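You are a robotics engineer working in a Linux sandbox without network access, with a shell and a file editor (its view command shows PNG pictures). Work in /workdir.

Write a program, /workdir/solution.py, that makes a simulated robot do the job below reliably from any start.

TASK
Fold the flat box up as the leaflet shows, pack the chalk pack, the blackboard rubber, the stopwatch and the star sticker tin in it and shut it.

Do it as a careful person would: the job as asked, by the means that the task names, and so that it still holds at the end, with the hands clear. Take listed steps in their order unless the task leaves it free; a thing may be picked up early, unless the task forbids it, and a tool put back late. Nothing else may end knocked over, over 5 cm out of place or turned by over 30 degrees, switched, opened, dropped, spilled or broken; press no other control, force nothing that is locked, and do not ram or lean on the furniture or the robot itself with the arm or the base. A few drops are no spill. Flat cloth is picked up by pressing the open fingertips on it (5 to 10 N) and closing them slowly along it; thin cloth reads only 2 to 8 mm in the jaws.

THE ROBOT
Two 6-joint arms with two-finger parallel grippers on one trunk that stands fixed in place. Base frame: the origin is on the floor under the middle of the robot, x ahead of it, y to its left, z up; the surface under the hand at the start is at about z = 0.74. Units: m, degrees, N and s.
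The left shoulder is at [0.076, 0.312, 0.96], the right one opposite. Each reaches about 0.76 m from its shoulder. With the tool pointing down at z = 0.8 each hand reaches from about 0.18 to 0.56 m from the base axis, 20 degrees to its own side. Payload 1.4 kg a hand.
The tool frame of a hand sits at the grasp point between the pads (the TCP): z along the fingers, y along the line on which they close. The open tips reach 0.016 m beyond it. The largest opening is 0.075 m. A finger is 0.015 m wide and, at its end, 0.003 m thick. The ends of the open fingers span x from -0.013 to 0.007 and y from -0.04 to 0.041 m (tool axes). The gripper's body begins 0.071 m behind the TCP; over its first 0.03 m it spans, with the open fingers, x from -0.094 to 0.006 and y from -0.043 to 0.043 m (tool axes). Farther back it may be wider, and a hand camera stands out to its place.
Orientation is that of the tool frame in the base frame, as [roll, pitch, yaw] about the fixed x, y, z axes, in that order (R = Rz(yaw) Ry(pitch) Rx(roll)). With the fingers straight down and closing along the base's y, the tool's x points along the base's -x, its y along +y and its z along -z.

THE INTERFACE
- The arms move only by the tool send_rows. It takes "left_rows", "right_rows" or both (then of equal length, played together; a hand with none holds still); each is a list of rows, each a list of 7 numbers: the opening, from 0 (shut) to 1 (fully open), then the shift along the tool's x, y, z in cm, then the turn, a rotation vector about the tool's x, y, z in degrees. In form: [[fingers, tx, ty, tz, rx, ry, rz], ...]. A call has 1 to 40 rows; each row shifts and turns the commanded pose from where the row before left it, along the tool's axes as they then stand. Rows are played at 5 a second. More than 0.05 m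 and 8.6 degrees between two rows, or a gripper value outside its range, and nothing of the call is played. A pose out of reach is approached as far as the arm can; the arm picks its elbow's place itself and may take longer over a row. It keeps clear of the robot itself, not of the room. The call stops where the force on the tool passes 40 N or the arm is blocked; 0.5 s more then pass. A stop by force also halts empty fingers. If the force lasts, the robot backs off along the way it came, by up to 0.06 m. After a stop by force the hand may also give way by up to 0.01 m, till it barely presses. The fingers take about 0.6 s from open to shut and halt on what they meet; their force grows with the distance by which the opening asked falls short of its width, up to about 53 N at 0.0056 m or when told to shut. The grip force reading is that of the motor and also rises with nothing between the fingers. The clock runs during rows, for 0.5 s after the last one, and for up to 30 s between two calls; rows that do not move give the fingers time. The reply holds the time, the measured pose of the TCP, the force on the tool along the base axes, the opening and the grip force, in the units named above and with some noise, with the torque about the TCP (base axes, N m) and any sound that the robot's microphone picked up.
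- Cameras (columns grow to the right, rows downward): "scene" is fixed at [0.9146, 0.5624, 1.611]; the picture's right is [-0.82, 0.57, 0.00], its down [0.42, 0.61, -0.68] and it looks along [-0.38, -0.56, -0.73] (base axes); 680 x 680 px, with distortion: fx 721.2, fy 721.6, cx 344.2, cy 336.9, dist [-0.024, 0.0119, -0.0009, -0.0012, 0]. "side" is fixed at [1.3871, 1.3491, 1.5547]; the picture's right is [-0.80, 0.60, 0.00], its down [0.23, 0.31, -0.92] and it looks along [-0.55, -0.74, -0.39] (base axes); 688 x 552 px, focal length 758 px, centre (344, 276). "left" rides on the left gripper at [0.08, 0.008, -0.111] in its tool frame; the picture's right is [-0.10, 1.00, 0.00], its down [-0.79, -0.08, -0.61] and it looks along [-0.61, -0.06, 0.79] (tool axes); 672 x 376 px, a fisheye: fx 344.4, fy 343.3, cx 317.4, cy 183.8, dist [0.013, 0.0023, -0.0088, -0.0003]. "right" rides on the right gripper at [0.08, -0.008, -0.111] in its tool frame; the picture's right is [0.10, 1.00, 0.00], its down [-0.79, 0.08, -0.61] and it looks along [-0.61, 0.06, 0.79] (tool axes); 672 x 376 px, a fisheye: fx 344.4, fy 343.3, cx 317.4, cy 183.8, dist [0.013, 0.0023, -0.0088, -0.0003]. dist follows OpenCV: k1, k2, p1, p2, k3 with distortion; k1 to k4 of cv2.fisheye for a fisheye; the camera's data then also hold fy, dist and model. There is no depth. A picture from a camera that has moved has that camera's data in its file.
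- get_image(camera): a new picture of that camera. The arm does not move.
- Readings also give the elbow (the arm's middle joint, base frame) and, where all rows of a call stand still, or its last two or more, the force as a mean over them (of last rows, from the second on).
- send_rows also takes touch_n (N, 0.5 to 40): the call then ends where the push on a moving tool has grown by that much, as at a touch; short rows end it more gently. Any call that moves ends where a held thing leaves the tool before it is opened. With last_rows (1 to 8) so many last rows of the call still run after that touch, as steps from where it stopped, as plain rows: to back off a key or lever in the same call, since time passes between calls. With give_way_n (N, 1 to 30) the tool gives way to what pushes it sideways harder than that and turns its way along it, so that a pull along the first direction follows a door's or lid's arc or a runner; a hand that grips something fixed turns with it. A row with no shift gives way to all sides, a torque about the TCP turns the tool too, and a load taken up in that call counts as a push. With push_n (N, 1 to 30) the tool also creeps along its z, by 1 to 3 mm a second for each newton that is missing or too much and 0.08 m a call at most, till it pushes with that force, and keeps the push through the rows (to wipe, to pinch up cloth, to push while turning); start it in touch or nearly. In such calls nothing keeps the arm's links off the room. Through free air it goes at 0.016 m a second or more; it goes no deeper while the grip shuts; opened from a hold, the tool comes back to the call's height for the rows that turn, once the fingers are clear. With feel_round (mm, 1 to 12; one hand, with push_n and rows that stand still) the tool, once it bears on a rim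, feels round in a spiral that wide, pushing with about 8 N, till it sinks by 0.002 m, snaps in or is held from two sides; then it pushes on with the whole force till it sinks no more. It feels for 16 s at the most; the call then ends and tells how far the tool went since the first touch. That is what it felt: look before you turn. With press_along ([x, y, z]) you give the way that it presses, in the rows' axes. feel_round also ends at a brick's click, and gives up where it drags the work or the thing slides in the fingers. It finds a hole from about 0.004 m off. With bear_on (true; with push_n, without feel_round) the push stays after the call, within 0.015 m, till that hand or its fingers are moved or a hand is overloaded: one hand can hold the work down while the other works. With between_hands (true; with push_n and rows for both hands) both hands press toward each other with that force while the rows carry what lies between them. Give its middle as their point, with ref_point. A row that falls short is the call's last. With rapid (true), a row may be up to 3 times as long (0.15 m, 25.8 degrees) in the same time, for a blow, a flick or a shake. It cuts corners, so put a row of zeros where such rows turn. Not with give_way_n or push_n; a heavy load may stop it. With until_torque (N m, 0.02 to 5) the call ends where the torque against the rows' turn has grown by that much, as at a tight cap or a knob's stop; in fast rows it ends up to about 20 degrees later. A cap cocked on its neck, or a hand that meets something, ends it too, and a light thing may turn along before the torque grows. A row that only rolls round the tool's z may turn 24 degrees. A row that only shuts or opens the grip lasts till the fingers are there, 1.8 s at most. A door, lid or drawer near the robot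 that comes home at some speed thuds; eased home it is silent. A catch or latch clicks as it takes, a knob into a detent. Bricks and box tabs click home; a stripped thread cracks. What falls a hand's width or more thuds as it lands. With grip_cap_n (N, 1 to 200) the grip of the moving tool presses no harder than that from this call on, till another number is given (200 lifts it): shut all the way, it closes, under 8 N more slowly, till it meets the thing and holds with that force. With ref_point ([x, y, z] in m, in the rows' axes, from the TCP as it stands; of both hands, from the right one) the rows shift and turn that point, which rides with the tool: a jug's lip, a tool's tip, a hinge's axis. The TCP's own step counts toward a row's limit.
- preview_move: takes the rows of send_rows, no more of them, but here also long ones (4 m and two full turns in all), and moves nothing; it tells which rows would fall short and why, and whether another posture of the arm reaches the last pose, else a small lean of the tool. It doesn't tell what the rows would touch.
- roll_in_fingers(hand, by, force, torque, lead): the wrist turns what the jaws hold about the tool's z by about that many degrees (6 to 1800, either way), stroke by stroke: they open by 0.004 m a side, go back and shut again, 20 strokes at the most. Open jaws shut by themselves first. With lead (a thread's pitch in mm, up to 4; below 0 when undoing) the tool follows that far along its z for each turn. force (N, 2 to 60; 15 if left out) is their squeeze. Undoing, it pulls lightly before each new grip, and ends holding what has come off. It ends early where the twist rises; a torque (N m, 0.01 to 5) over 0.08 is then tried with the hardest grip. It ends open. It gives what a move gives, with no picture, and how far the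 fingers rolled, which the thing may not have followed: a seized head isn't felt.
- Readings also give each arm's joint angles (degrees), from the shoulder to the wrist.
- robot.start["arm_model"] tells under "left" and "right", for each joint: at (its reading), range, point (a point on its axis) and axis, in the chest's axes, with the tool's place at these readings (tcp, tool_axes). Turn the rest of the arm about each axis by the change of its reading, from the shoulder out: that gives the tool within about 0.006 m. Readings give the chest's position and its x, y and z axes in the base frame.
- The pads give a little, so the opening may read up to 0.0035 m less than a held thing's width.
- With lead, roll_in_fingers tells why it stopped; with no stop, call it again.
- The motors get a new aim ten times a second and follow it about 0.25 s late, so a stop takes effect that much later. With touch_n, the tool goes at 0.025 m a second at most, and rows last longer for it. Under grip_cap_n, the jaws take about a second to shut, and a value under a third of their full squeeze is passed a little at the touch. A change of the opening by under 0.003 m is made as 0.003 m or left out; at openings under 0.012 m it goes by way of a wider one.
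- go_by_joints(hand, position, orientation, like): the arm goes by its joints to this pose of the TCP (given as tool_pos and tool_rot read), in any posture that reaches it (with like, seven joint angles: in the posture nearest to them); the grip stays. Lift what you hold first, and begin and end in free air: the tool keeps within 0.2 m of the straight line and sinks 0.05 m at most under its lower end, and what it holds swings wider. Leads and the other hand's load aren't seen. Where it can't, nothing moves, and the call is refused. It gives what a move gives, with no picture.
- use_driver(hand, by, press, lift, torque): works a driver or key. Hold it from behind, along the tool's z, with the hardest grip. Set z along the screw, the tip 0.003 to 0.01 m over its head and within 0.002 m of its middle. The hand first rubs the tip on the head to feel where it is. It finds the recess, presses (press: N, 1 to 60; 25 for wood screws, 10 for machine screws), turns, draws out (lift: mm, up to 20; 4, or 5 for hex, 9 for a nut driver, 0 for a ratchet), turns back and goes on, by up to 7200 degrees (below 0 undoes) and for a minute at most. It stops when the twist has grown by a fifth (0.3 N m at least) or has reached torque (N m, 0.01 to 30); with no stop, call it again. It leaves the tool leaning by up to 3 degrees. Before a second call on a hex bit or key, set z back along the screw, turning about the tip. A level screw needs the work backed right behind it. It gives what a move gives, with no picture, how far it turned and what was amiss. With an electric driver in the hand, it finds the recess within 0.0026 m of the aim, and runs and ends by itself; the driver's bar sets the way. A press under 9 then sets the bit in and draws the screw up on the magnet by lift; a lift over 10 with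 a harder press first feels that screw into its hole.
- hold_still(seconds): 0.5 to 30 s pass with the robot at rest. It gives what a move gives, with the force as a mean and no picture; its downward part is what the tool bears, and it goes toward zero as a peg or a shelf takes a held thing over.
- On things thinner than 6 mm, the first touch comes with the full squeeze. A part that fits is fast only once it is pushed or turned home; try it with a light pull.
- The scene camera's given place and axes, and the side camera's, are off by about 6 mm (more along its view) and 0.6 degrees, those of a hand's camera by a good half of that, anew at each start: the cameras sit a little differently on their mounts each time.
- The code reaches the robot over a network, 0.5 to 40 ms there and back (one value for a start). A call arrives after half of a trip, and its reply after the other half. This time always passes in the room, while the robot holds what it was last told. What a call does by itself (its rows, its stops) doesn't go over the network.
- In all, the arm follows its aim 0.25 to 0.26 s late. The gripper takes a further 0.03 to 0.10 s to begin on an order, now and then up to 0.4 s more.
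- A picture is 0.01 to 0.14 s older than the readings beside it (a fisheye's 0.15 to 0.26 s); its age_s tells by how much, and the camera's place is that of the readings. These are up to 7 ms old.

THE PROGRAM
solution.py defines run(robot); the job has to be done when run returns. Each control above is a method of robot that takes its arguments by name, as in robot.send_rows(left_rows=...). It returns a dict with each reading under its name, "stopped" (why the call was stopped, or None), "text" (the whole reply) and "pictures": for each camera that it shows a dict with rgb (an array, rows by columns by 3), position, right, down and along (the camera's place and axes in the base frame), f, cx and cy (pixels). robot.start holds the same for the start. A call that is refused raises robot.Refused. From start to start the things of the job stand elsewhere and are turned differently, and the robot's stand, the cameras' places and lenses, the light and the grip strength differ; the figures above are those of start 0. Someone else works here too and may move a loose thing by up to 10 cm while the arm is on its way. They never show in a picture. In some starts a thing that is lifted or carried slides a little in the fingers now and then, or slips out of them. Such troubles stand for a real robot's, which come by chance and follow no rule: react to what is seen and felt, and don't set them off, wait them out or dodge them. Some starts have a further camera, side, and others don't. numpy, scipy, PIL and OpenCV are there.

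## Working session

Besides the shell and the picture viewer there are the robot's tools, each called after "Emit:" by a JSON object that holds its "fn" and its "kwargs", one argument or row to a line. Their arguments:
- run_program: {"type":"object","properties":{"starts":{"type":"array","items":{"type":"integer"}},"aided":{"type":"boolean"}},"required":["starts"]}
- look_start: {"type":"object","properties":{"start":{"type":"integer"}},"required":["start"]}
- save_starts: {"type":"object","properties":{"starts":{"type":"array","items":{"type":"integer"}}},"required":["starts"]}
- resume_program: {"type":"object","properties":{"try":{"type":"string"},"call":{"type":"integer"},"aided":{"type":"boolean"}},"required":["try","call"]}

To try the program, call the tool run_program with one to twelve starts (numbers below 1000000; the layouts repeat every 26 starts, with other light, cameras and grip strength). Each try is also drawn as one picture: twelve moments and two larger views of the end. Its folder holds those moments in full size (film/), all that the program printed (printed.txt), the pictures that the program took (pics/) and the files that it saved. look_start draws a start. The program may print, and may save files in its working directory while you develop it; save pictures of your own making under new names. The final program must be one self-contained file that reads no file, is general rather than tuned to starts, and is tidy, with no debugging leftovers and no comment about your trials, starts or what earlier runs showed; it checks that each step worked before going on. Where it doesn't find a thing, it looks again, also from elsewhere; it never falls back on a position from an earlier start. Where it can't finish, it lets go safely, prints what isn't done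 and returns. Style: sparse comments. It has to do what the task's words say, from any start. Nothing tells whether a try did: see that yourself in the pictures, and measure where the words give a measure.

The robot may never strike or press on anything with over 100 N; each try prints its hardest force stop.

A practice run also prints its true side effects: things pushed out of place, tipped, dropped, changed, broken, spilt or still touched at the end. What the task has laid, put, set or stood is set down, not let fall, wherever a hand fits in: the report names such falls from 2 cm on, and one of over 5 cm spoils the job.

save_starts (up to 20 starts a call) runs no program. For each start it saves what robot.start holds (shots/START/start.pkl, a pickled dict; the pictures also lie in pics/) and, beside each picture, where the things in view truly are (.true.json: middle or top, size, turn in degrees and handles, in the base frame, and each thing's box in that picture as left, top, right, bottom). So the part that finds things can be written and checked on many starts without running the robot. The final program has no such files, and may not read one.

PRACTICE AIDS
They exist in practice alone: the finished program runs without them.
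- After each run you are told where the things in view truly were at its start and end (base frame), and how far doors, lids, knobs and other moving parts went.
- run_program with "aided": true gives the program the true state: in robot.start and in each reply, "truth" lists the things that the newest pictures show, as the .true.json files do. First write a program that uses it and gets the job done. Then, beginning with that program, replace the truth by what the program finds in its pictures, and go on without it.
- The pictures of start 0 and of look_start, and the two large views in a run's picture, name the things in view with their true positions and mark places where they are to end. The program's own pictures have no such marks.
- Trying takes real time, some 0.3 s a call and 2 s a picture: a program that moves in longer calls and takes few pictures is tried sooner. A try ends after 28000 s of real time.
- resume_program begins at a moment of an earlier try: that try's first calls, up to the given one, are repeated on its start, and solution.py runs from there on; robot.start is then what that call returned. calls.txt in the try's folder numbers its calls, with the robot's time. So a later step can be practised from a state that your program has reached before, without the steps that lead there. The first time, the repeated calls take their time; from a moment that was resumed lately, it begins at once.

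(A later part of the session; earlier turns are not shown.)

Emit:
{"fn": "run_program", "kwargs": {
  "starts": [53,58,59,61,62,74,76,89],
  "aided": true
}}

```text
start 53: the program ran to its end; ended at 1606 s after 1227 calls; force stops 0; side effects: none; picture: runs/092_start53/film.png
truly, at the start (base frame, m): flat box middle [0.276, -0.241, 0.741], turned -153.0 degrees; chalk pack middle [0.653, -0.048, 0.754], turned -158.0 degrees; flat box inside top [0.277, -0.242, 0.743], turned -153.0 degrees; blackboard rubber middle [0.621, 0.04, 0.754], turned -165.0 degrees; stopwatch middle [0.547, -0.086, 0.753], turned -151.0 degrees; star sticker tin middle [0.517, 0.004, 0.753], turned -176.0 degrees; flat box left side middle [0.389, -0.185, 0.741], turned to 0.0 degrees (shut 90.0, open 0.0); flat box back wall middle [0.326, -0.341, 0.741], turned to -0.0 degrees (shut 90.0, open 0.0); flat box left back ear middle [0.438, -0.284, 0.741], turned to 0.0 degrees (shut 90.0, open 0.0); flat box left front ear middle [0.338, -0.084, 0.741], turned to -0.0 degrees (shut 90.0, open 0.0); flat box front wall middle [0.226, -0.141, 0.741], turned to -0.0 degrees (shut 90.0, open 0.0); flat box lid middle [0.373, -0.435, 0.741], turned to 0.0 degrees (shut 90.0, open 0.0); flat box left lid wing middle [0.478, -0.386, 0.741], turned to 0.0 degrees (shut 90.0, open 0.0); flat box right side middle [0.163, -0.297, 0.741], turned to 0.0 degrees (shut 90.0, open 0.0); flat box right back ear middle [0.213, -0.396, 0.741], turned to 0.0 degrees (shut 90.0, open 0.0); flat box wall top middle [0.214, -0.116, 0.741], turned to -0.0 degrees (shut 90.0, open 0.0)
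truly, at the end (base frame, m): flat box middle [0.324, -0.1, 0.741], turned -115.0 degrees; chalk pack middle [0.314, -0.051, 0.753], turned 66.0 degrees; flat box inside top [0.325, -0.1, 0.743], turned -115.0 degrees; blackboard rubber middle [0.369, -0.091, 0.753], turned 64.0 degrees; stopwatch middle [0.287, -0.132, 0.752], turned -99.0 degrees; star sticker tin middle [0.337, -0.169, 0.752], turned 130.0 degrees; flat box right back ear middle [0.368, -0.202, 0.766], turned to 90.5 degrees (shut 90.0, open 0.0); flat box right side middle [0.281, -0.192, 0.766], turned to 90.1 degrees (shut 90.0, open 0.0); flat box right lid wing middle [0.284, -0.189, 0.768], turned to 87.9 degrees (shut 90.0, open 0.0); leaflet middle [0.643, -0.544, 0.873], turned -132.0 degrees; flat box back wall middle [0.402, -0.136, 0.766], turned to 90.5 degrees (shut 90.0, open 0.0); flat box lid middle [0.328, -0.102, 0.787], turned to 92.2 degrees (shut 90.0, open 0.0); flat box right front ear middle [0.218, -0.13, 0.766], turned to 89.6 degrees (shut 90.0, open 0.0); flat box wall top middle [0.248, -0.064, 0.791], turned to 80.7 degrees (shut 90.0, open 0.0); flat box lid flap middle [0.259, -0.07, 0.763], turned to 103.3 degrees (shut 90.0, open 0.0); flat box inner wall middle [0.252, -0.066, 0.768], turned to 98.3 degrees (shut 90.0, open 0.0)
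truly, parts that move: flat box left side turns from 90 (shut) to 0 (open) degrees: 0 at the start, 0 to 160 on the way, 90 at the end; flat box back wall turns from 90 (shut) to 0 (open) degrees: -0 at the start, -4.8 to 90.5 on the way, 90.5 at the end; flat box left back ear turns from 90 (shut) to 0 (open) degrees: 0 at the start, -76 to 152.3 on the way, 90.1 at the end; flat box left front ear turns from 90 (shut) to 0 (open) degrees: -0 at the start, -76.1 to 140 on the way, 89.6 at the end; flat box front wall turns from 90 (shut) to 0 (open) degrees: -0 at the start, -2.6 to 90.6 on the way, 89.5 at the end; flat box lid turns from 90 (shut) to 0 (open) degrees: 0 at the start, -1.8 to 92.2 on the way, 92.2 at the end; flat box left lid wing turns from 90 (shut) to 0 (open) degrees: 0 at the start, -0.1 to 117.8 on the way, 87.9 at the end; flat box right side turns from 90 (shut) to 0 (open) degrees: 0 at the start, 0 to 154.9 on the way, 90.1 at the end
The box is folded, packed and shut.
real s 2899 cpu 165 ss lb:dd!! rs:c rfe:c! lfe:! bw:c t:cc lw:c sst:c sl:cs

start 58: the program ran to its end; ended at 1563 s after 1211 calls; force stops 1, the hardest at 40 N; side effects: none; picture: runs/092_start58/film.png
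truly, at the start (base frame, m): flat box middle [0.339, -0.198, 0.741], turned -73.0 degrees; chalk pack middle [0.557, 0.215, 0.754], turned -90.0 degrees; flat box inside top [0.341, -0.198, 0.743], turned -73.0 degrees; blackboard rubber middle [0.464, 0.218, 0.754], turned -97.0 degrees; stopwatch middle [0.551, 0.102, 0.753], turned -83.0 degrees; star sticker tin middle [0.456, 0.109, 0.753], turned -108.0 degrees; flat box left side middle [0.302, -0.078, 0.741], turned to 0.0 degrees (shut 90.0, open 0.0); flat box left back ear middle [0.408, -0.045, 0.741], turned to 0.0 degrees (shut 90.0, open 0.0); flat box left front ear middle [0.194, -0.111, 0.741], turned to 0.0 degrees (shut 90.0, open 0.0); flat box back wall middle [0.445, -0.165, 0.741], turned to 0.0 degrees (shut 90.0, open 0.0); desk things tray middle [0.506, 0.166, 0.746], turned -93.0 degrees; flat box front wall middle [0.233, -0.231, 0.741], turned to 0.0 degrees (shut 90.0, open 0.0); flat box wall top middle [0.206, -0.24, 0.741], turned to -0.0 degrees (shut 90.0, open 0.0); flat box inner wall middle [0.18, -0.248, 0.741], turned to -0.0 degrees (shut 90.0, open 0.0); flat box left lid wing middle [0.515, -0.022, 0.741], turned to 0.0 degrees (shut 90.0, open 0.0); flat box right side middle [0.376, -0.319, 0.741], turned to 0.0 degrees (shut 90.0, open 0.0)
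truly, at the end (base frame, m): flat box middle [0.334, -0.092, 0.741], turned -118.0 degrees; chalk pack middle [0.328, -0.045, 0.753], turned 63.0 degrees; flat box inside top [0.336, -0.093, 0.743], turned -118.0 degrees; blackboard rubber middle [0.385, -0.072, 0.753], turned 62.0 degrees; stopwatch middle [0.285, -0.127, 0.752], turned 156.0 degrees; star sticker tin middle [0.344, -0.154, 0.752], turned 111.0 degrees; flat box right back ear middle [0.373, -0.196, 0.766], turned to 90.2 degrees (shut 90.0, open 0.0); flat box right side middle [0.287, -0.181, 0.766], turned to 90.3 degrees (shut 90.0, open 0.0); flat box right lid wing middle [0.291, -0.179, 0.768], turned to 87.9 degrees (shut 90.0, open 0.0); flat box back wall middle [0.41, -0.132, 0.766], turned to 90.5 degrees (shut 90.0, open 0.0); flat box lid middle [0.338, -0.094, 0.787], turned to 92.2 degrees (shut 90.0, open 0.0); flat box right front ear middle [0.227, -0.117, 0.766], turned to 89.6 degrees (shut 90.0, open 0.0); desk things tray middle [0.512, 0.171, 0.746], turned -93.0 degrees; flat box wall top middle [0.26, -0.053, 0.791], turned to 83.1 degrees (shut 90.0, open 0.0); flat box lid flap middle [0.271, -0.059, 0.763], turned to 103.3 degrees (shut 90.0, open 0.0); flat box left back ear middle [0.442, -0.065, 0.766], turned to 90.0 degrees (shut 90.0, open 0.0)
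truly, parts that move: flat box left side turns from 90 (shut) to 0 (open) degrees: 0 at the start, 0 to 160.4 on the way, 90.1 at the end; flat box left back ear turns from 90 (shut) to 0 (open) degrees: 0 at the start, -77.1 to 152.8 on the way, 90 at the end; flat box left front ear turns from 90 (shut) to 0 (open) degrees: 0 at the start, -77.2 to 139.9 on the way, 89.6 at the end; flat box back wall turns from 90 (shut) to 0 (open) degrees: 0 at the start, -1.6 to 90.5 on the way, 90.5 at the end; flat box front wall turns from 90 (shut) to 0 (open) degrees: 0 at the start, -2 to 90.6 on the way, 89.5 at the end; flat box wall top turns from 90 (shut) to 0 (open) degrees: -0 at the start, -0.1 to 98.6 on the way, 83.1 at the end; flat box inner wall turns from 90 (shut) to 0 (open) degrees: -0 at the start, -0.1 to 110.1 on the way, 96 at the end; flat box left lid wing turns from 90 (shut) to 0 (open) degrees: 0 at the start, 0 to 118.1 on the way, 87.9 at the end
The box is folded, packed and shut.
real s 2786 cpu 170 ss lb:ddddd rfe:c! lfe:! bw:c t:c lw:c sst:c cp:s! sl:s

start 59: the program ran to its end; ended at 1582 s after 1162 calls; force stops 0; side effects: none; picture: runs/092_start59/film.png
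truly, at the start (base frame, m): flat box middle [0.325, -0.154, 0.741], turned -119.0 degrees; chalk pack middle [0.546, 0.146, 0.754], turned 79.0 degrees; flat box inside top [0.326, -0.155, 0.743], turned -119.0 degrees; blackboard rubber middle [0.637, 0.126, 0.754], turned 72.0 degrees; stopwatch middle [0.571, 0.256, 0.753], turned 86.0 degrees; star sticker tin middle [0.663, 0.233, 0.753], turned 61.0 degrees; flat box front wall middle [0.227, -0.1, 0.741], turned to -0.0 degrees (shut 90.0, open 0.0); flat box left side middle [0.385, -0.043, 0.741], turned to 0.0 degrees (shut 90.0, open 0.0); flat box wall top middle [0.203, -0.087, 0.741], turned to -0.0 degrees (shut 90.0, open 0.0); flat box left front ear middle [0.287, 0.011, 0.741], turned to -0.0 degrees (shut 90.0, open 0.0); flat box inner wall middle [0.179, -0.074, 0.741], turned to -0.0 degrees (shut 90.0, open 0.0); flat box back wall middle [0.422, -0.207, 0.741], turned to -0.0 degrees (shut 90.0, open 0.0); flat box right side middle [0.264, -0.264, 0.741], turned to 0.0 degrees (shut 90.0, open 0.0); flat box left back ear middle [0.482, -0.097, 0.741], turned to 0.0 degrees (shut 90.0, open 0.0); flat box right front ear middle [0.165, -0.21, 0.741], turned to -0.0 degrees (shut 90.0, open 0.0); flat box right back ear middle [0.361, -0.318, 0.741], turned to 0.0 degrees (shut 90.0, open 0.0)
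truly, at the end (base frame, m): flat box middle [0.36, -0.098, 0.741], turned -116.0 degrees; chalk pack middle [0.35, -0.053, 0.753], turned -115.0 degrees; flat box inside top [0.361, -0.099, 0.743], turned -116.0 degrees; blackboard rubber middle [0.412, -0.077, 0.753], turned -115.0 degrees; stopwatch middle [0.311, -0.128, 0.752], turned 78.0 degrees; star sticker tin middle [0.37, -0.168, 0.752], turned -12.0 degrees; flat box right back ear middle [0.403, -0.201, 0.766], turned to 90.0 degrees (shut 90.0, open 0.0); flat box right side middle [0.316, -0.189, 0.766], turned to 90.3 degrees (shut 90.0, open 0.0); flat box right lid wing middle [0.32, -0.187, 0.768], turned to 87.9 degrees (shut 90.0, open 0.0); flat box back wall middle [0.438, -0.135, 0.766], turned to 90.5 degrees (shut 90.0, open 0.0); flat box right front ear middle [0.254, -0.127, 0.766], turned to 89.6 degrees (shut 90.0, open 0.0); flat box lid middle [0.364, -0.1, 0.787], turned to 92.2 degrees (shut 90.0, open 0.0); flat box wall top middle [0.285, -0.062, 0.791], turned to 80.0 degrees (shut 90.0, open 0.0); desk things tray middle [0.61, 0.178, 0.746], turned 77.0 degrees; flat box lid flap middle [0.296, -0.067, 0.763], turned to 103.1 degrees (shut 90.0, open 0.0); flat box inner wall middle [0.288, -0.064, 0.768], turned to 99.0 degrees (shut 90.0, open 0.0)
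truly, parts that move: flat box front wall turns from 90 (shut) to 0 (open) degrees: -0 at the start, -2.3 to 90.6 on the way, 89.5 at the end; flat box left side turns from 90 (shut) to 0 (open) degrees: 0 at the start, 0 to 159.3 on the way, 90.1 at the end; flat box wall top turns from 90 (shut) to 0 (open) degrees: -0 at the start, -0.2 to 98.6 on the way, 80 at the end; flat box left front ear turns from 90 (shut) to 0 (open) degrees: -0 at the start, -73.6 to 139.7 on the way, 89.6 at the end; flat box inner wall turns from 90 (shut) to 0 (open) degrees: -0 at the start, -0 to 110.1 on the way, 99 at the end; flat box back wall turns from 90 (shut) to 0 (open) degrees: -0 at the start, -2.2 to 90.5 on the way, 90.5 at the end; flat box right side turns from 90 (shut) to 0 (open) degrees: 0 at the start, 0 to 147.9 on the way, 90.3 at the end; flat box left back ear turns from 90 (shut) to 0 (open) degrees: 0 at the start, -73.5 to 152.8 on the way, 90.1 at the end
The box is folded, packed and shut.
real s 2864 cpu 195  lb:dd ls:c! rfe:c lfe:! bw:c t:c lw:c sst:c br:s! sl:s

start 61: the program ran to its end; ended at 1625 s after 1241 calls; force stops 0; side effects: none; picture: runs/092_start61/film.png
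truly, at the start (base frame, m): flat box middle [0.369, -0.242, 0.741], turned -133.0 degrees; chalk pack middle [0.542, 0.071, 0.754], turned 49.0 degrees; flat box inside top [0.371, -0.243, 0.743], turned -133.0 degrees; blackboard rubber middle [0.611, 0.008, 0.754], turned 42.0 degrees; stopwatch middle [0.62, 0.154, 0.753], turned 56.0 degrees; star sticker tin middle [0.687, 0.087, 0.753], turned 31.0 degrees; flat box front wall middle [0.288, -0.166, 0.741], turned to -0.0 degrees (shut 90.0, open 0.0); flat box wall top middle [0.267, -0.147, 0.741], turned to -0.0 degrees (shut 90.0, open 0.0); flat box inner wall middle [0.247, -0.129, 0.741], turned to -0.0 degrees (shut 90.0, open 0.0); flat box right front ear middle [0.201, -0.258, 0.741], turned to -0.0 degrees (shut 90.0, open 0.0); flat box left front ear middle [0.372, -0.073, 0.741], turned to -0.0 degrees (shut 90.0, open 0.0); flat box right side middle [0.284, -0.335, 0.741], turned to 0.0 degrees (shut 90.0, open 0.0); flat box left side middle [0.455, -0.149, 0.741], turned to 0.0 degrees (shut 90.0, open 0.0); flat box back wall middle [0.451, -0.317, 0.741], turned to -0.0 degrees (shut 90.0, open 0.0); flat box right back ear middle [0.365, -0.409, 0.741], turned to 0.0 degrees (shut 90.0, open 0.0); flat box left back ear middle [0.536, -0.224, 0.741], turned to 0.0 degrees (shut 90.0, open 0.0)
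truly, at the end (base frame, m): flat box middle [0.356, -0.091, 0.741], turned -116.0 degrees; chalk pack middle [0.349, -0.038, 0.753], turned -116.0 degrees; flat box inside top [0.357, -0.092, 0.743], turned -116.0 degrees; blackboard rubber middle [0.408, -0.066, 0.753], turned -115.0 degrees; stopwatch middle [0.305, -0.125, 0.752], turned 91.0 degrees; star sticker tin middle [0.367, -0.154, 0.752], turned -34.0 degrees; flat box right back ear middle [0.399, -0.193, 0.765], turned to 90.0 degrees (shut 90.0, open 0.0); flat box right side middle [0.312, -0.182, 0.766], turned to 91.5 degrees (shut 90.0, open 0.0); flat box right lid wing middle [0.316, -0.18, 0.768], turned to 88.1 degrees (shut 90.0, open 0.0); flat box back wall middle [0.434, -0.129, 0.766], turned to 90.5 degrees (shut 90.0, open 0.0); flat box lid middle [0.36, -0.093, 0.787], turned to 92.2 degrees (shut 90.0, open 0.0); flat box right front ear middle [0.25, -0.12, 0.765], turned to 89.6 degrees (shut 90.0, open 0.0); flat box wall top middle [0.281, -0.055, 0.791], turned to 81.1 degrees (shut 90.0, open 0.0); flat box lid flap middle [0.292, -0.061, 0.763], turned to 103.3 degrees (shut 90.0, open 0.0); flat box inner wall middle [0.284, -0.057, 0.767], turned to 97.9 degrees (shut 90.0, open 0.0); flat box front wall middle [0.278, -0.054, 0.766], turned to 89.5 degrees (shut 90.0, open 0.0)
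truly, parts that move: flat box front wall turns from 90 (shut) to 0 (open) degrees: -0 at the start, -0 to 90.6 on the way, 89.5 at the end; flat box wall top turns from 90 (shut) to 0 (open) degrees: -0 at the start, -0 to 98.5 on the way, 81.1 at the end; flat box inner wall turns from 90 (shut) to 0 (open) degrees: -0 at the start, -0 to 112.5 on the way, 97.9 at the end; flat box right front ear turns from 90 (shut) to 0 (open) degrees: -0 at the start, -33.1 to 139.6 on the way, 89.6 at the end; flat box left front ear turns from 90 (shut) to 0 (open) degrees: -0 at the start, -77.6 to 140.1 on the way, 89.6 at the end; flat box right side turns from 90 (shut) to 0 (open) degrees: 0 at the start, 0 to 147.8 on the way, 91.5 at the end; flat box left side turns from 90 (shut) to 0 (open) degrees: 0 at the start, 0 to 160.5 on the way, 90.1 at the end; flat box back wall turns from 90 (shut) to 0 (open) degrees: -0 at the start, -2.2 to 90.5 on the way, 90.5 at the end
The box is folded, packed and shut.
real s 2917 cpu 188 s lb:d rfe:c lfe:! bw:c t:c lw:cccc!! sst:cs! br:s! sl:s

start 62: the program ran to its end; ended at 1565 s after 1143 calls; force stops 0; side effects: none; picture: runs/092_start62/film.png
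truly, at the start (base frame, m): flat box middle [0.467, -0.224, 0.741], turned -127.0 degrees; chalk pack middle [0.533, 0.155, 0.754], turned -134.0 degrees; flat box inside top [0.469, -0.225, 0.743], turned -127.0 degrees; blackboard rubber middle [0.468, 0.222, 0.754], turned -141.0 degrees; stopwatch middle [0.45, 0.077, 0.753], turned -127.0 degrees; star sticker tin middle [0.387, 0.148, 0.753], turned -152.0 degrees; flat box front wall middle [0.379, -0.156, 0.741], turned to -0.0 degrees (shut 90.0, open 0.0); flat box wall top middle [0.356, -0.139, 0.741], turned to -0.0 degrees (shut 90.0, open 0.0); flat box inner wall middle [0.335, -0.123, 0.741], turned to -0.0 degrees (shut 90.0, open 0.0); desk things tray middle [0.462, 0.155, 0.746], turned -137.0 degrees; flat box right front ear middle [0.301, -0.256, 0.741], turned to -0.0 degrees (shut 90.0, open 0.0); flat box left front ear middle [0.454, -0.055, 0.741], turned to -0.0 degrees (shut 90.0, open 0.0); flat box right side middle [0.391, -0.324, 0.741], turned to 0.0 degrees (shut 90.0, open 0.0); flat box left side middle [0.544, -0.123, 0.741], turned to 0.0 degrees (shut 90.0, open 0.0); flat box back wall middle [0.556, -0.291, 0.741], turned to -0.0 degrees (shut 90.0, open 0.0); flat box right back ear middle [0.479, -0.391, 0.741], turned to 0.0 degrees (shut 90.0, open 0.0)
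truly, at the end (base frame, m): flat box middle [0.335, -0.096, 0.741], turned -116.0 degrees; chalk pack middle [0.323, -0.047, 0.753], turned 65.0 degrees; flat box inside top [0.336, -0.096, 0.743], turned -116.0 degrees; blackboard rubber middle [0.378, -0.083, 0.753], turned 64.0 degrees; stopwatch middle [0.293, -0.13, 0.752], turned -50.0 degrees; star sticker tin middle [0.345, -0.165, 0.752], turned -171.0 degrees; flat box right back ear middle [0.378, -0.198, 0.766], turned to 90.0 degrees (shut 90.0, open 0.0); flat box right side middle [0.291, -0.187, 0.766], turned to 90.0 degrees (shut 90.0, open 0.0); flat box right lid wing middle [0.295, -0.185, 0.768], turned to 87.9 degrees (shut 90.0, open 0.0); flat box back wall middle [0.413, -0.133, 0.766], turned to 90.5 degrees (shut 90.0, open 0.0); flat box right front ear middle [0.228, -0.125, 0.766], turned to 89.6 degrees (shut 90.0, open 0.0); flat box lid middle [0.339, -0.098, 0.787], turned to 92.2 degrees (shut 90.0, open 0.0); desk things tray middle [0.464, 0.154, 0.746], turned -136.0 degrees; flat box wall top middle [0.26, -0.06, 0.791], turned to 82.0 degrees (shut 90.0, open 0.0); flat box lid flap middle [0.271, -0.065, 0.763], turned to 103.3 degrees (shut 90.0, open 0.0); flat box inner wall middle [0.263, -0.061, 0.767], turned to 97.0 degrees (shut 90.0, open 0.0)
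truly, parts that move: flat box front wall turns from 90 (shut) to 0 (open) degrees: -0 at the start, -0.7 to 90.6 on the way, 89.5 at the end; flat box wall top turns from 90 (shut) to 0 (open) degrees: -0 at the start, -0.2 to 98.4 on the way, 82 at the end; flat box inner wall turns from 90 (shut) to 0 (open) degrees: -0 at the start, -0.1 to 110.5 on the way, 97 at the end; flat box right front ear turns from 90 (shut) to 0 (open) degrees: -0 at the start, -66.4 to 139.9 on the way, 89.6 at the end; flat box left front ear turns from 90 (shut) to 0 (open) degrees: -0 at the start, -77.9 to 140.5 on the way, 89.6 at the end; flat box right side turns from 90 (shut) to 0 (open) degrees: 0 at the start, 0 to 157.1 on the way, 90 at the end; flat box left side turns from 90 (shut) to 0 (open) degrees: 0 at the start, 0 to 160.6 on the way, 90.1 at the end; flat box back wall turns from 90 (shut) to 0 (open) degrees: -0 at the start, -2.2 to 90.5 on the way, 90.5 at the end
The box is folded, packed and shut.
real s 2763 cpu 191 s lb:d!! rfe:c! lfe:! bw:c t:c lw:c sst:c sl:s

start 74: the program ran to its end; ended at 1579 s after 1198 calls; force stops 0; side effects: none; picture: runs/092_start74/film.png
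truly, at the start (base frame, m): flat box middle [0.338, -0.171, 0.741], turned -71.0 degrees; chalk pack middle [0.414, 0.233, 0.754], turned -53.0 degrees; flat box inside top [0.339, -0.171, 0.743], turned -71.0 degrees; blackboard rubber middle [0.338, 0.179, 0.754], turned -60.0 degrees; stopwatch middle [0.478, 0.14, 0.753], turned -46.0 degrees; star sticker tin middle [0.399, 0.087, 0.753], turned -71.0 degrees; desk things tray middle [0.404, 0.163, 0.746], turned -56.0 degrees; flat box left side middle [0.296, -0.052, 0.741], turned to 0.0 degrees (shut 90.0, open 0.0); flat box left back ear middle [0.4, -0.016, 0.741], turned to 0.0 degrees (shut 90.0, open 0.0); flat box back wall middle [0.442, -0.134, 0.741], turned to -0.0 degrees (shut 90.0, open 0.0); flat box left front ear middle [0.19, -0.09, 0.741], turned to -0.0 degrees (shut 90.0, open 0.0); flat box front wall middle [0.233, -0.208, 0.741], turned to -0.0 degrees (shut 90.0, open 0.0); flat box wall top middle [0.206, -0.218, 0.741], turned to -0.0 degrees (shut 90.0, open 0.0); flat box inner wall middle [0.181, -0.227, 0.741], turned to -0.0 degrees (shut 90.0, open 0.0); flat box right side middle [0.38, -0.29, 0.741], turned to 0.0 degrees (shut 90.0, open 0.0); flat box left lid wing middle [0.507, 0.012, 0.741], turned to 0.0 degrees (shut 90.0, open 0.0)
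truly, at the end (base frame, m): flat box middle [0.349, -0.111, 0.741], turned -115.0 degrees; chalk pack middle [0.341, -0.062, 0.753], turned 65.0 degrees; flat box inside top [0.351, -0.112, 0.743], turned -115.0 degrees; blackboard rubber middle [0.393, -0.1, 0.753], turned -115.0 degrees; stopwatch middle [0.301, -0.145, 0.752], turned 49.0 degrees; star sticker tin middle [0.359, -0.175, 0.752], turned -110.0 degrees; flat box right back ear middle [0.393, -0.213, 0.766], turned to 90.4 degrees (shut 90.0, open 0.0); flat box right side middle [0.306, -0.203, 0.766], turned to 89.5 degrees (shut 90.0, open 0.0); flat box right lid wing middle [0.31, -0.2, 0.768], turned to 87.9 degrees (shut 90.0, open 0.0); flat box back wall middle [0.427, -0.148, 0.766], turned to 90.5 degrees (shut 90.0, open 0.0); desk things tray middle [0.412, 0.17, 0.746], turned -55.0 degrees; flat box lid middle [0.353, -0.113, 0.787], turned to 92.2 degrees (shut 90.0, open 0.0); flat box right front ear middle [0.243, -0.141, 0.766], turned to 89.6 degrees (shut 90.0, open 0.0); flat box wall top middle [0.274, -0.075, 0.791], turned to 82.4 degrees (shut 90.0, open 0.0); flat box lid flap middle [0.285, -0.08, 0.763], turned to 103.3 degrees (shut 90.0, open 0.0); flat box inner wall middle [0.277, -0.077, 0.767], turned to 96.7 degrees (shut 90.0, open 0.0)
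truly, parts that move: flat box left side turns from 90 (shut) to 0 (open) degrees: 0 at the start, 0 to 160.2 on the way, 90.2 at the end; flat box left back ear turns from 90 (shut) to 0 (open) degrees: 0 at the start, -76.5 to 152.4 on the way, 90.3 at the end; flat box back wall turns from 90 (shut) to 0 (open) degrees: -0 at the start, -7.1 to 90.5 on the way, 90.5 at the end; flat box left front ear turns from 90 (shut) to 0 (open) degrees: -0 at the start, -76.5 to 139.7 on the way, 89.6 at the end; flat box front wall turns from 90 (shut) to 0 (open) degrees: -0 at the start, -2.4 to 90.6 on the way, 89.5 at the end; flat box wall top turns from 90 (shut) to 0 (open) degrees: -0 at the start, -0.2 to 98.5 on the way, 82.4 at the end; flat box inner wall turns from 90 (shut) to 0 (open) degrees: -0 at the start, -0 to 110.5 on the way, 96.7 at the end; flat box right side turns from 90 (shut) to 0 (open) degrees: 0 at the start, 0 to 147.3 on the way, 89.5 at the end
The box is folded, packed and shut.
real s 2819 cpu 173 s lb:dddd! rfe:c! lfe:! fw:c bw:c t:c lw:c sst:c cp:! sl:cs

start 76: the program ran to its end; ended at 1576 s after 1157 calls; force stops 0; side effects: none; picture: runs/092_start76/film.png
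truly, at the start (base frame, m): flat box middle [0.375, -0.258, 0.741], turned -82.0 degrees; chalk pack middle [0.381, 0.207, 0.754], turned 20.0 degrees; flat box inside top [0.377, -0.258, 0.743], turned -82.0 degrees; blackboard rubber middle [0.41, 0.119, 0.754], turned 13.0 degrees; stopwatch middle [0.489, 0.241, 0.753], turned 27.0 degrees; star sticker tin middle [0.516, 0.15, 0.753], turned 2.0 degrees; flat box left front ear middle [0.246, -0.149, 0.741], turned to -0.0 degrees (shut 90.0, open 0.0); flat box left side middle [0.358, -0.133, 0.741], turned to 0.0 degrees (shut 90.0, open 0.0); flat box front wall middle [0.265, -0.274, 0.741], turned to -0.0 degrees (shut 90.0, open 0.0); flat box wall top middle [0.238, -0.278, 0.741], turned to -0.0 degrees (shut 90.0, open 0.0); flat box inner wall middle [0.211, -0.281, 0.741], turned to -0.0 degrees (shut 90.0, open 0.0); flat box left back ear middle [0.467, -0.118, 0.741], turned to 0.0 degrees (shut 90.0, open 0.0); flat box back wall middle [0.486, -0.242, 0.741], turned to -0.0 degrees (shut 90.0, open 0.0); flat box right front ear middle [0.282, -0.399, 0.741], turned to -0.0 degrees (shut 90.0, open 0.0); flat box right side middle [0.393, -0.383, 0.741], turned to 0.0 degrees (shut 90.0, open 0.0); folded sports shirt middle [0.583, 0.733, 0.775], turned -89.0 degrees
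truly, at the end (base frame, m): flat box middle [0.34, -0.106, 0.741], turned -118.0 degrees; chalk pack middle [0.332, -0.061, 0.753], turned -118.0 degrees; flat box inside top [0.342, -0.107, 0.743], turned -118.0 degrees; blackboard rubber middle [0.386, -0.096, 0.753], turned -118.0 degrees; stopwatch middle [0.295, -0.135, 0.752], turned 51.0 degrees; star sticker tin middle [0.347, -0.169, 0.752], turned -111.0 degrees; flat box right back ear middle [0.378, -0.211, 0.766], turned to 90.0 degrees (shut 90.0, open 0.0); flat box right side middle [0.292, -0.196, 0.766], turned to 90.0 degrees (shut 90.0, open 0.0); flat box right lid wing middle [0.296, -0.193, 0.768], turned to 87.9 degrees (shut 90.0, open 0.0); desk things tray middle [0.45, 0.176, 0.746], turned 19.0 degrees; flat box back wall middle [0.416, -0.147, 0.766], turned to 90.5 degrees (shut 90.0, open 0.0); flat box lid middle [0.344, -0.108, 0.787], turned to 92.2 degrees (shut 90.0, open 0.0); flat box right front ear middle [0.232, -0.13, 0.766], turned to 89.6 degrees (shut 90.0, open 0.0); flat box wall top middle [0.267, -0.067, 0.791], turned to 82.8 degrees (shut 90.0, open 0.0); flat box lid flap middle [0.278, -0.072, 0.763], turned to 103.3 degrees (shut 90.0, open 0.0); flat box inner wall middle [0.27, -0.068, 0.767], turned to 96.3 degrees (shut 90.0, open 0.0)
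truly, parts that move: flat box left front ear turns from 90 (shut) to 0 (open) degrees: -0 at the start, -77.2 to 139.8 on the way, 89.6 at the end; flat box left side turns from 90 (shut) to 0 (open) degrees: 0 at the start, 0 to 160.4 on the way, 90 at the end; flat box front wall turns from 90 (shut) to 0 (open) degrees: -0 at the start, -1.2 to 90.6 on the way, 89.5 at the end; flat box wall top turns from 90 (shut) to 0 (open) degrees: -0 at the start, -0.1 to 98.4 on the way, 82.8 at the end; flat box inner wall turns from 90 (shut) to 0 (open) degrees: -0 at the start, -0 to 100.3 on the way, 96.3 at the end; flat box left back ear turns from 90 (shut) to 0 (open) degrees: 0 at the start, -77.1 to 152.7 on the way, 90.3 at the end; flat box back wall turns from 90 (shut) to 0 (open) degrees: -0 at the start, -2.1 to 90.5 on the way, 90.5 at the end; flat box right front ear turns from 90 (shut) to 0 (open) degrees: -0 at the start, -61.1 to 139.4 on the way, 89.6 at the end
The box is folded, packed and shut.
real s 2924 cpu 193 s lb:dddd rs:! rfe:c! lfe:! bw:c t:c lw:c sst:c sl:s

start 89: the program ran to its end; ended at 1653 s after 1191 calls; force stops 0; side effects: none; picture: runs/092_start89/film.png
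truly, at the start (base frame, m): flat box middle [0.403, -0.168, 0.741], turned -105.0 degrees; chalk pack middle [0.559, 0.065, 0.754], turned -176.0 degrees; flat box inside top [0.404, -0.168, 0.743], turned -105.0 degrees; blackboard rubber middle [0.554, 0.158, 0.754], turned 177.0 degrees; stopwatch middle [0.445, 0.061, 0.753], turned -169.0 degrees; star sticker tin middle [0.444, 0.156, 0.753], turned 166.0 degrees; flat box front wall middle [0.295, -0.139, 0.741], turned to -0.0 degrees (shut 90.0, open 0.0); flat box wall top middle [0.268, -0.132, 0.741], turned to -0.0 degrees (shut 90.0, open 0.0); flat box inner wall middle [0.242, -0.125, 0.741], turned to -0.0 degrees (shut 90.0, open 0.0); flat box left front ear middle [0.327, -0.017, 0.741], turned to -0.0 degrees (shut 90.0, open 0.0); flat box left side middle [0.436, -0.046, 0.741], turned to 0.0 degrees (shut 90.0, open 0.0); flat box right front ear middle [0.262, -0.26, 0.741], turned to -0.0 degrees (shut 90.0, open 0.0); desk things tray middle [0.505, 0.111, 0.746], turned -179.0 degrees; flat box right side middle [0.37, -0.29, 0.741], turned to 0.0 degrees (shut 90.0, open 0.0); flat box back wall middle [0.51, -0.197, 0.741], turned to -0.0 degrees (shut 90.0, open 0.0); flat box left back ear middle [0.542, -0.075, 0.741], turned to 0.0 degrees (shut 90.0, open 0.0)
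truly, at the end (base frame, m): flat box middle [0.325, -0.112, 0.741], turned -115.0 degrees; chalk pack middle [0.316, -0.066, 0.753], turned 65.0 degrees; flat box inside top [0.326, -0.112, 0.743], turned -115.0 degrees; blackboard rubber middle [0.376, -0.094, 0.753], turned 65.0 degrees; stopwatch middle [0.286, -0.15, 0.752], turned -136.0 degrees; star sticker tin middle [0.335, -0.177, 0.752], turned 128.0 degrees; flat box right back ear middle [0.369, -0.214, 0.766], turned to 90.0 degrees (shut 90.0, open 0.0); flat box right side middle [0.282, -0.203, 0.766], turned to 90.0 degrees (shut 90.0, open 0.0); flat box right lid wing middle [0.285, -0.201, 0.768], turned to 87.9 degrees (shut 90.0, open 0.0); flat box back wall middle [0.403, -0.148, 0.766], turned to 90.5 degrees (shut 90.0, open 0.0); flat box lid middle [0.329, -0.114, 0.787], turned to 92.2 degrees (shut 90.0, open 0.0); flat box right front ear middle [0.219, -0.141, 0.766], turned to 89.6 degrees (shut 90.0, open 0.0); flat box wall top middle [0.249, -0.076, 0.791], turned to 84.5 degrees (shut 90.0, open 0.0); flat box lid flap middle [0.26, -0.081, 0.763], turned to 103.3 degrees (shut 90.0, open 0.0); flat box left back ear middle [0.432, -0.08, 0.766], turned to 90.2 degrees (shut 90.0, open 0.0); flat box inner wall middle [0.253, -0.078, 0.767], turned to 94.6 degrees (shut 90.0, open 0.0)
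truly, parts that move: flat box front wall turns from 90 (shut) to 0 (open) degrees: -0 at the start, -0.9 to 90.6 on the way, 89.4 at the end; flat box wall top turns from 90 (shut) to 0 (open) degrees: -0 at the start, -0.1 to 98.5 on the way, 84.5 at the end; flat box inner wall turns from 90 (shut) to 0 (open) degrees: -0 at the start, -0 to 99.3 on the way, 94.6 at the end; flat box left front ear turns from 90 (shut) to 0 (open) degrees: -0 at the start, -77.9 to 140 on the way, 89.6 at the end; flat box left side turns from 90 (shut) to 0 (open) degrees: 0 at the start, 0 to 160.6 on the way, 90 at the end; flat box right front ear turns from 90 (shut) to 0 (open) degrees: -0 at the start, -56.3 to 139.6 on the way, 89.6 at the end; flat box right side turns from 90 (shut) to 0 (open) degrees: 0 at the start, 0 to 154 on the way, 90 at the end; flat box back wall turns from 90 (shut) to 0 (open) degrees: -0 at the start, -2.1 to 90.5 on the way, 90.5 at the end
The box is folded, packed and shut.
real s 2964 cpu 203 s lb:d rfe:c! lfe:! lbe:c fw:c bw:c t:c lw:c! sst:c ps:! sl:ccs
```

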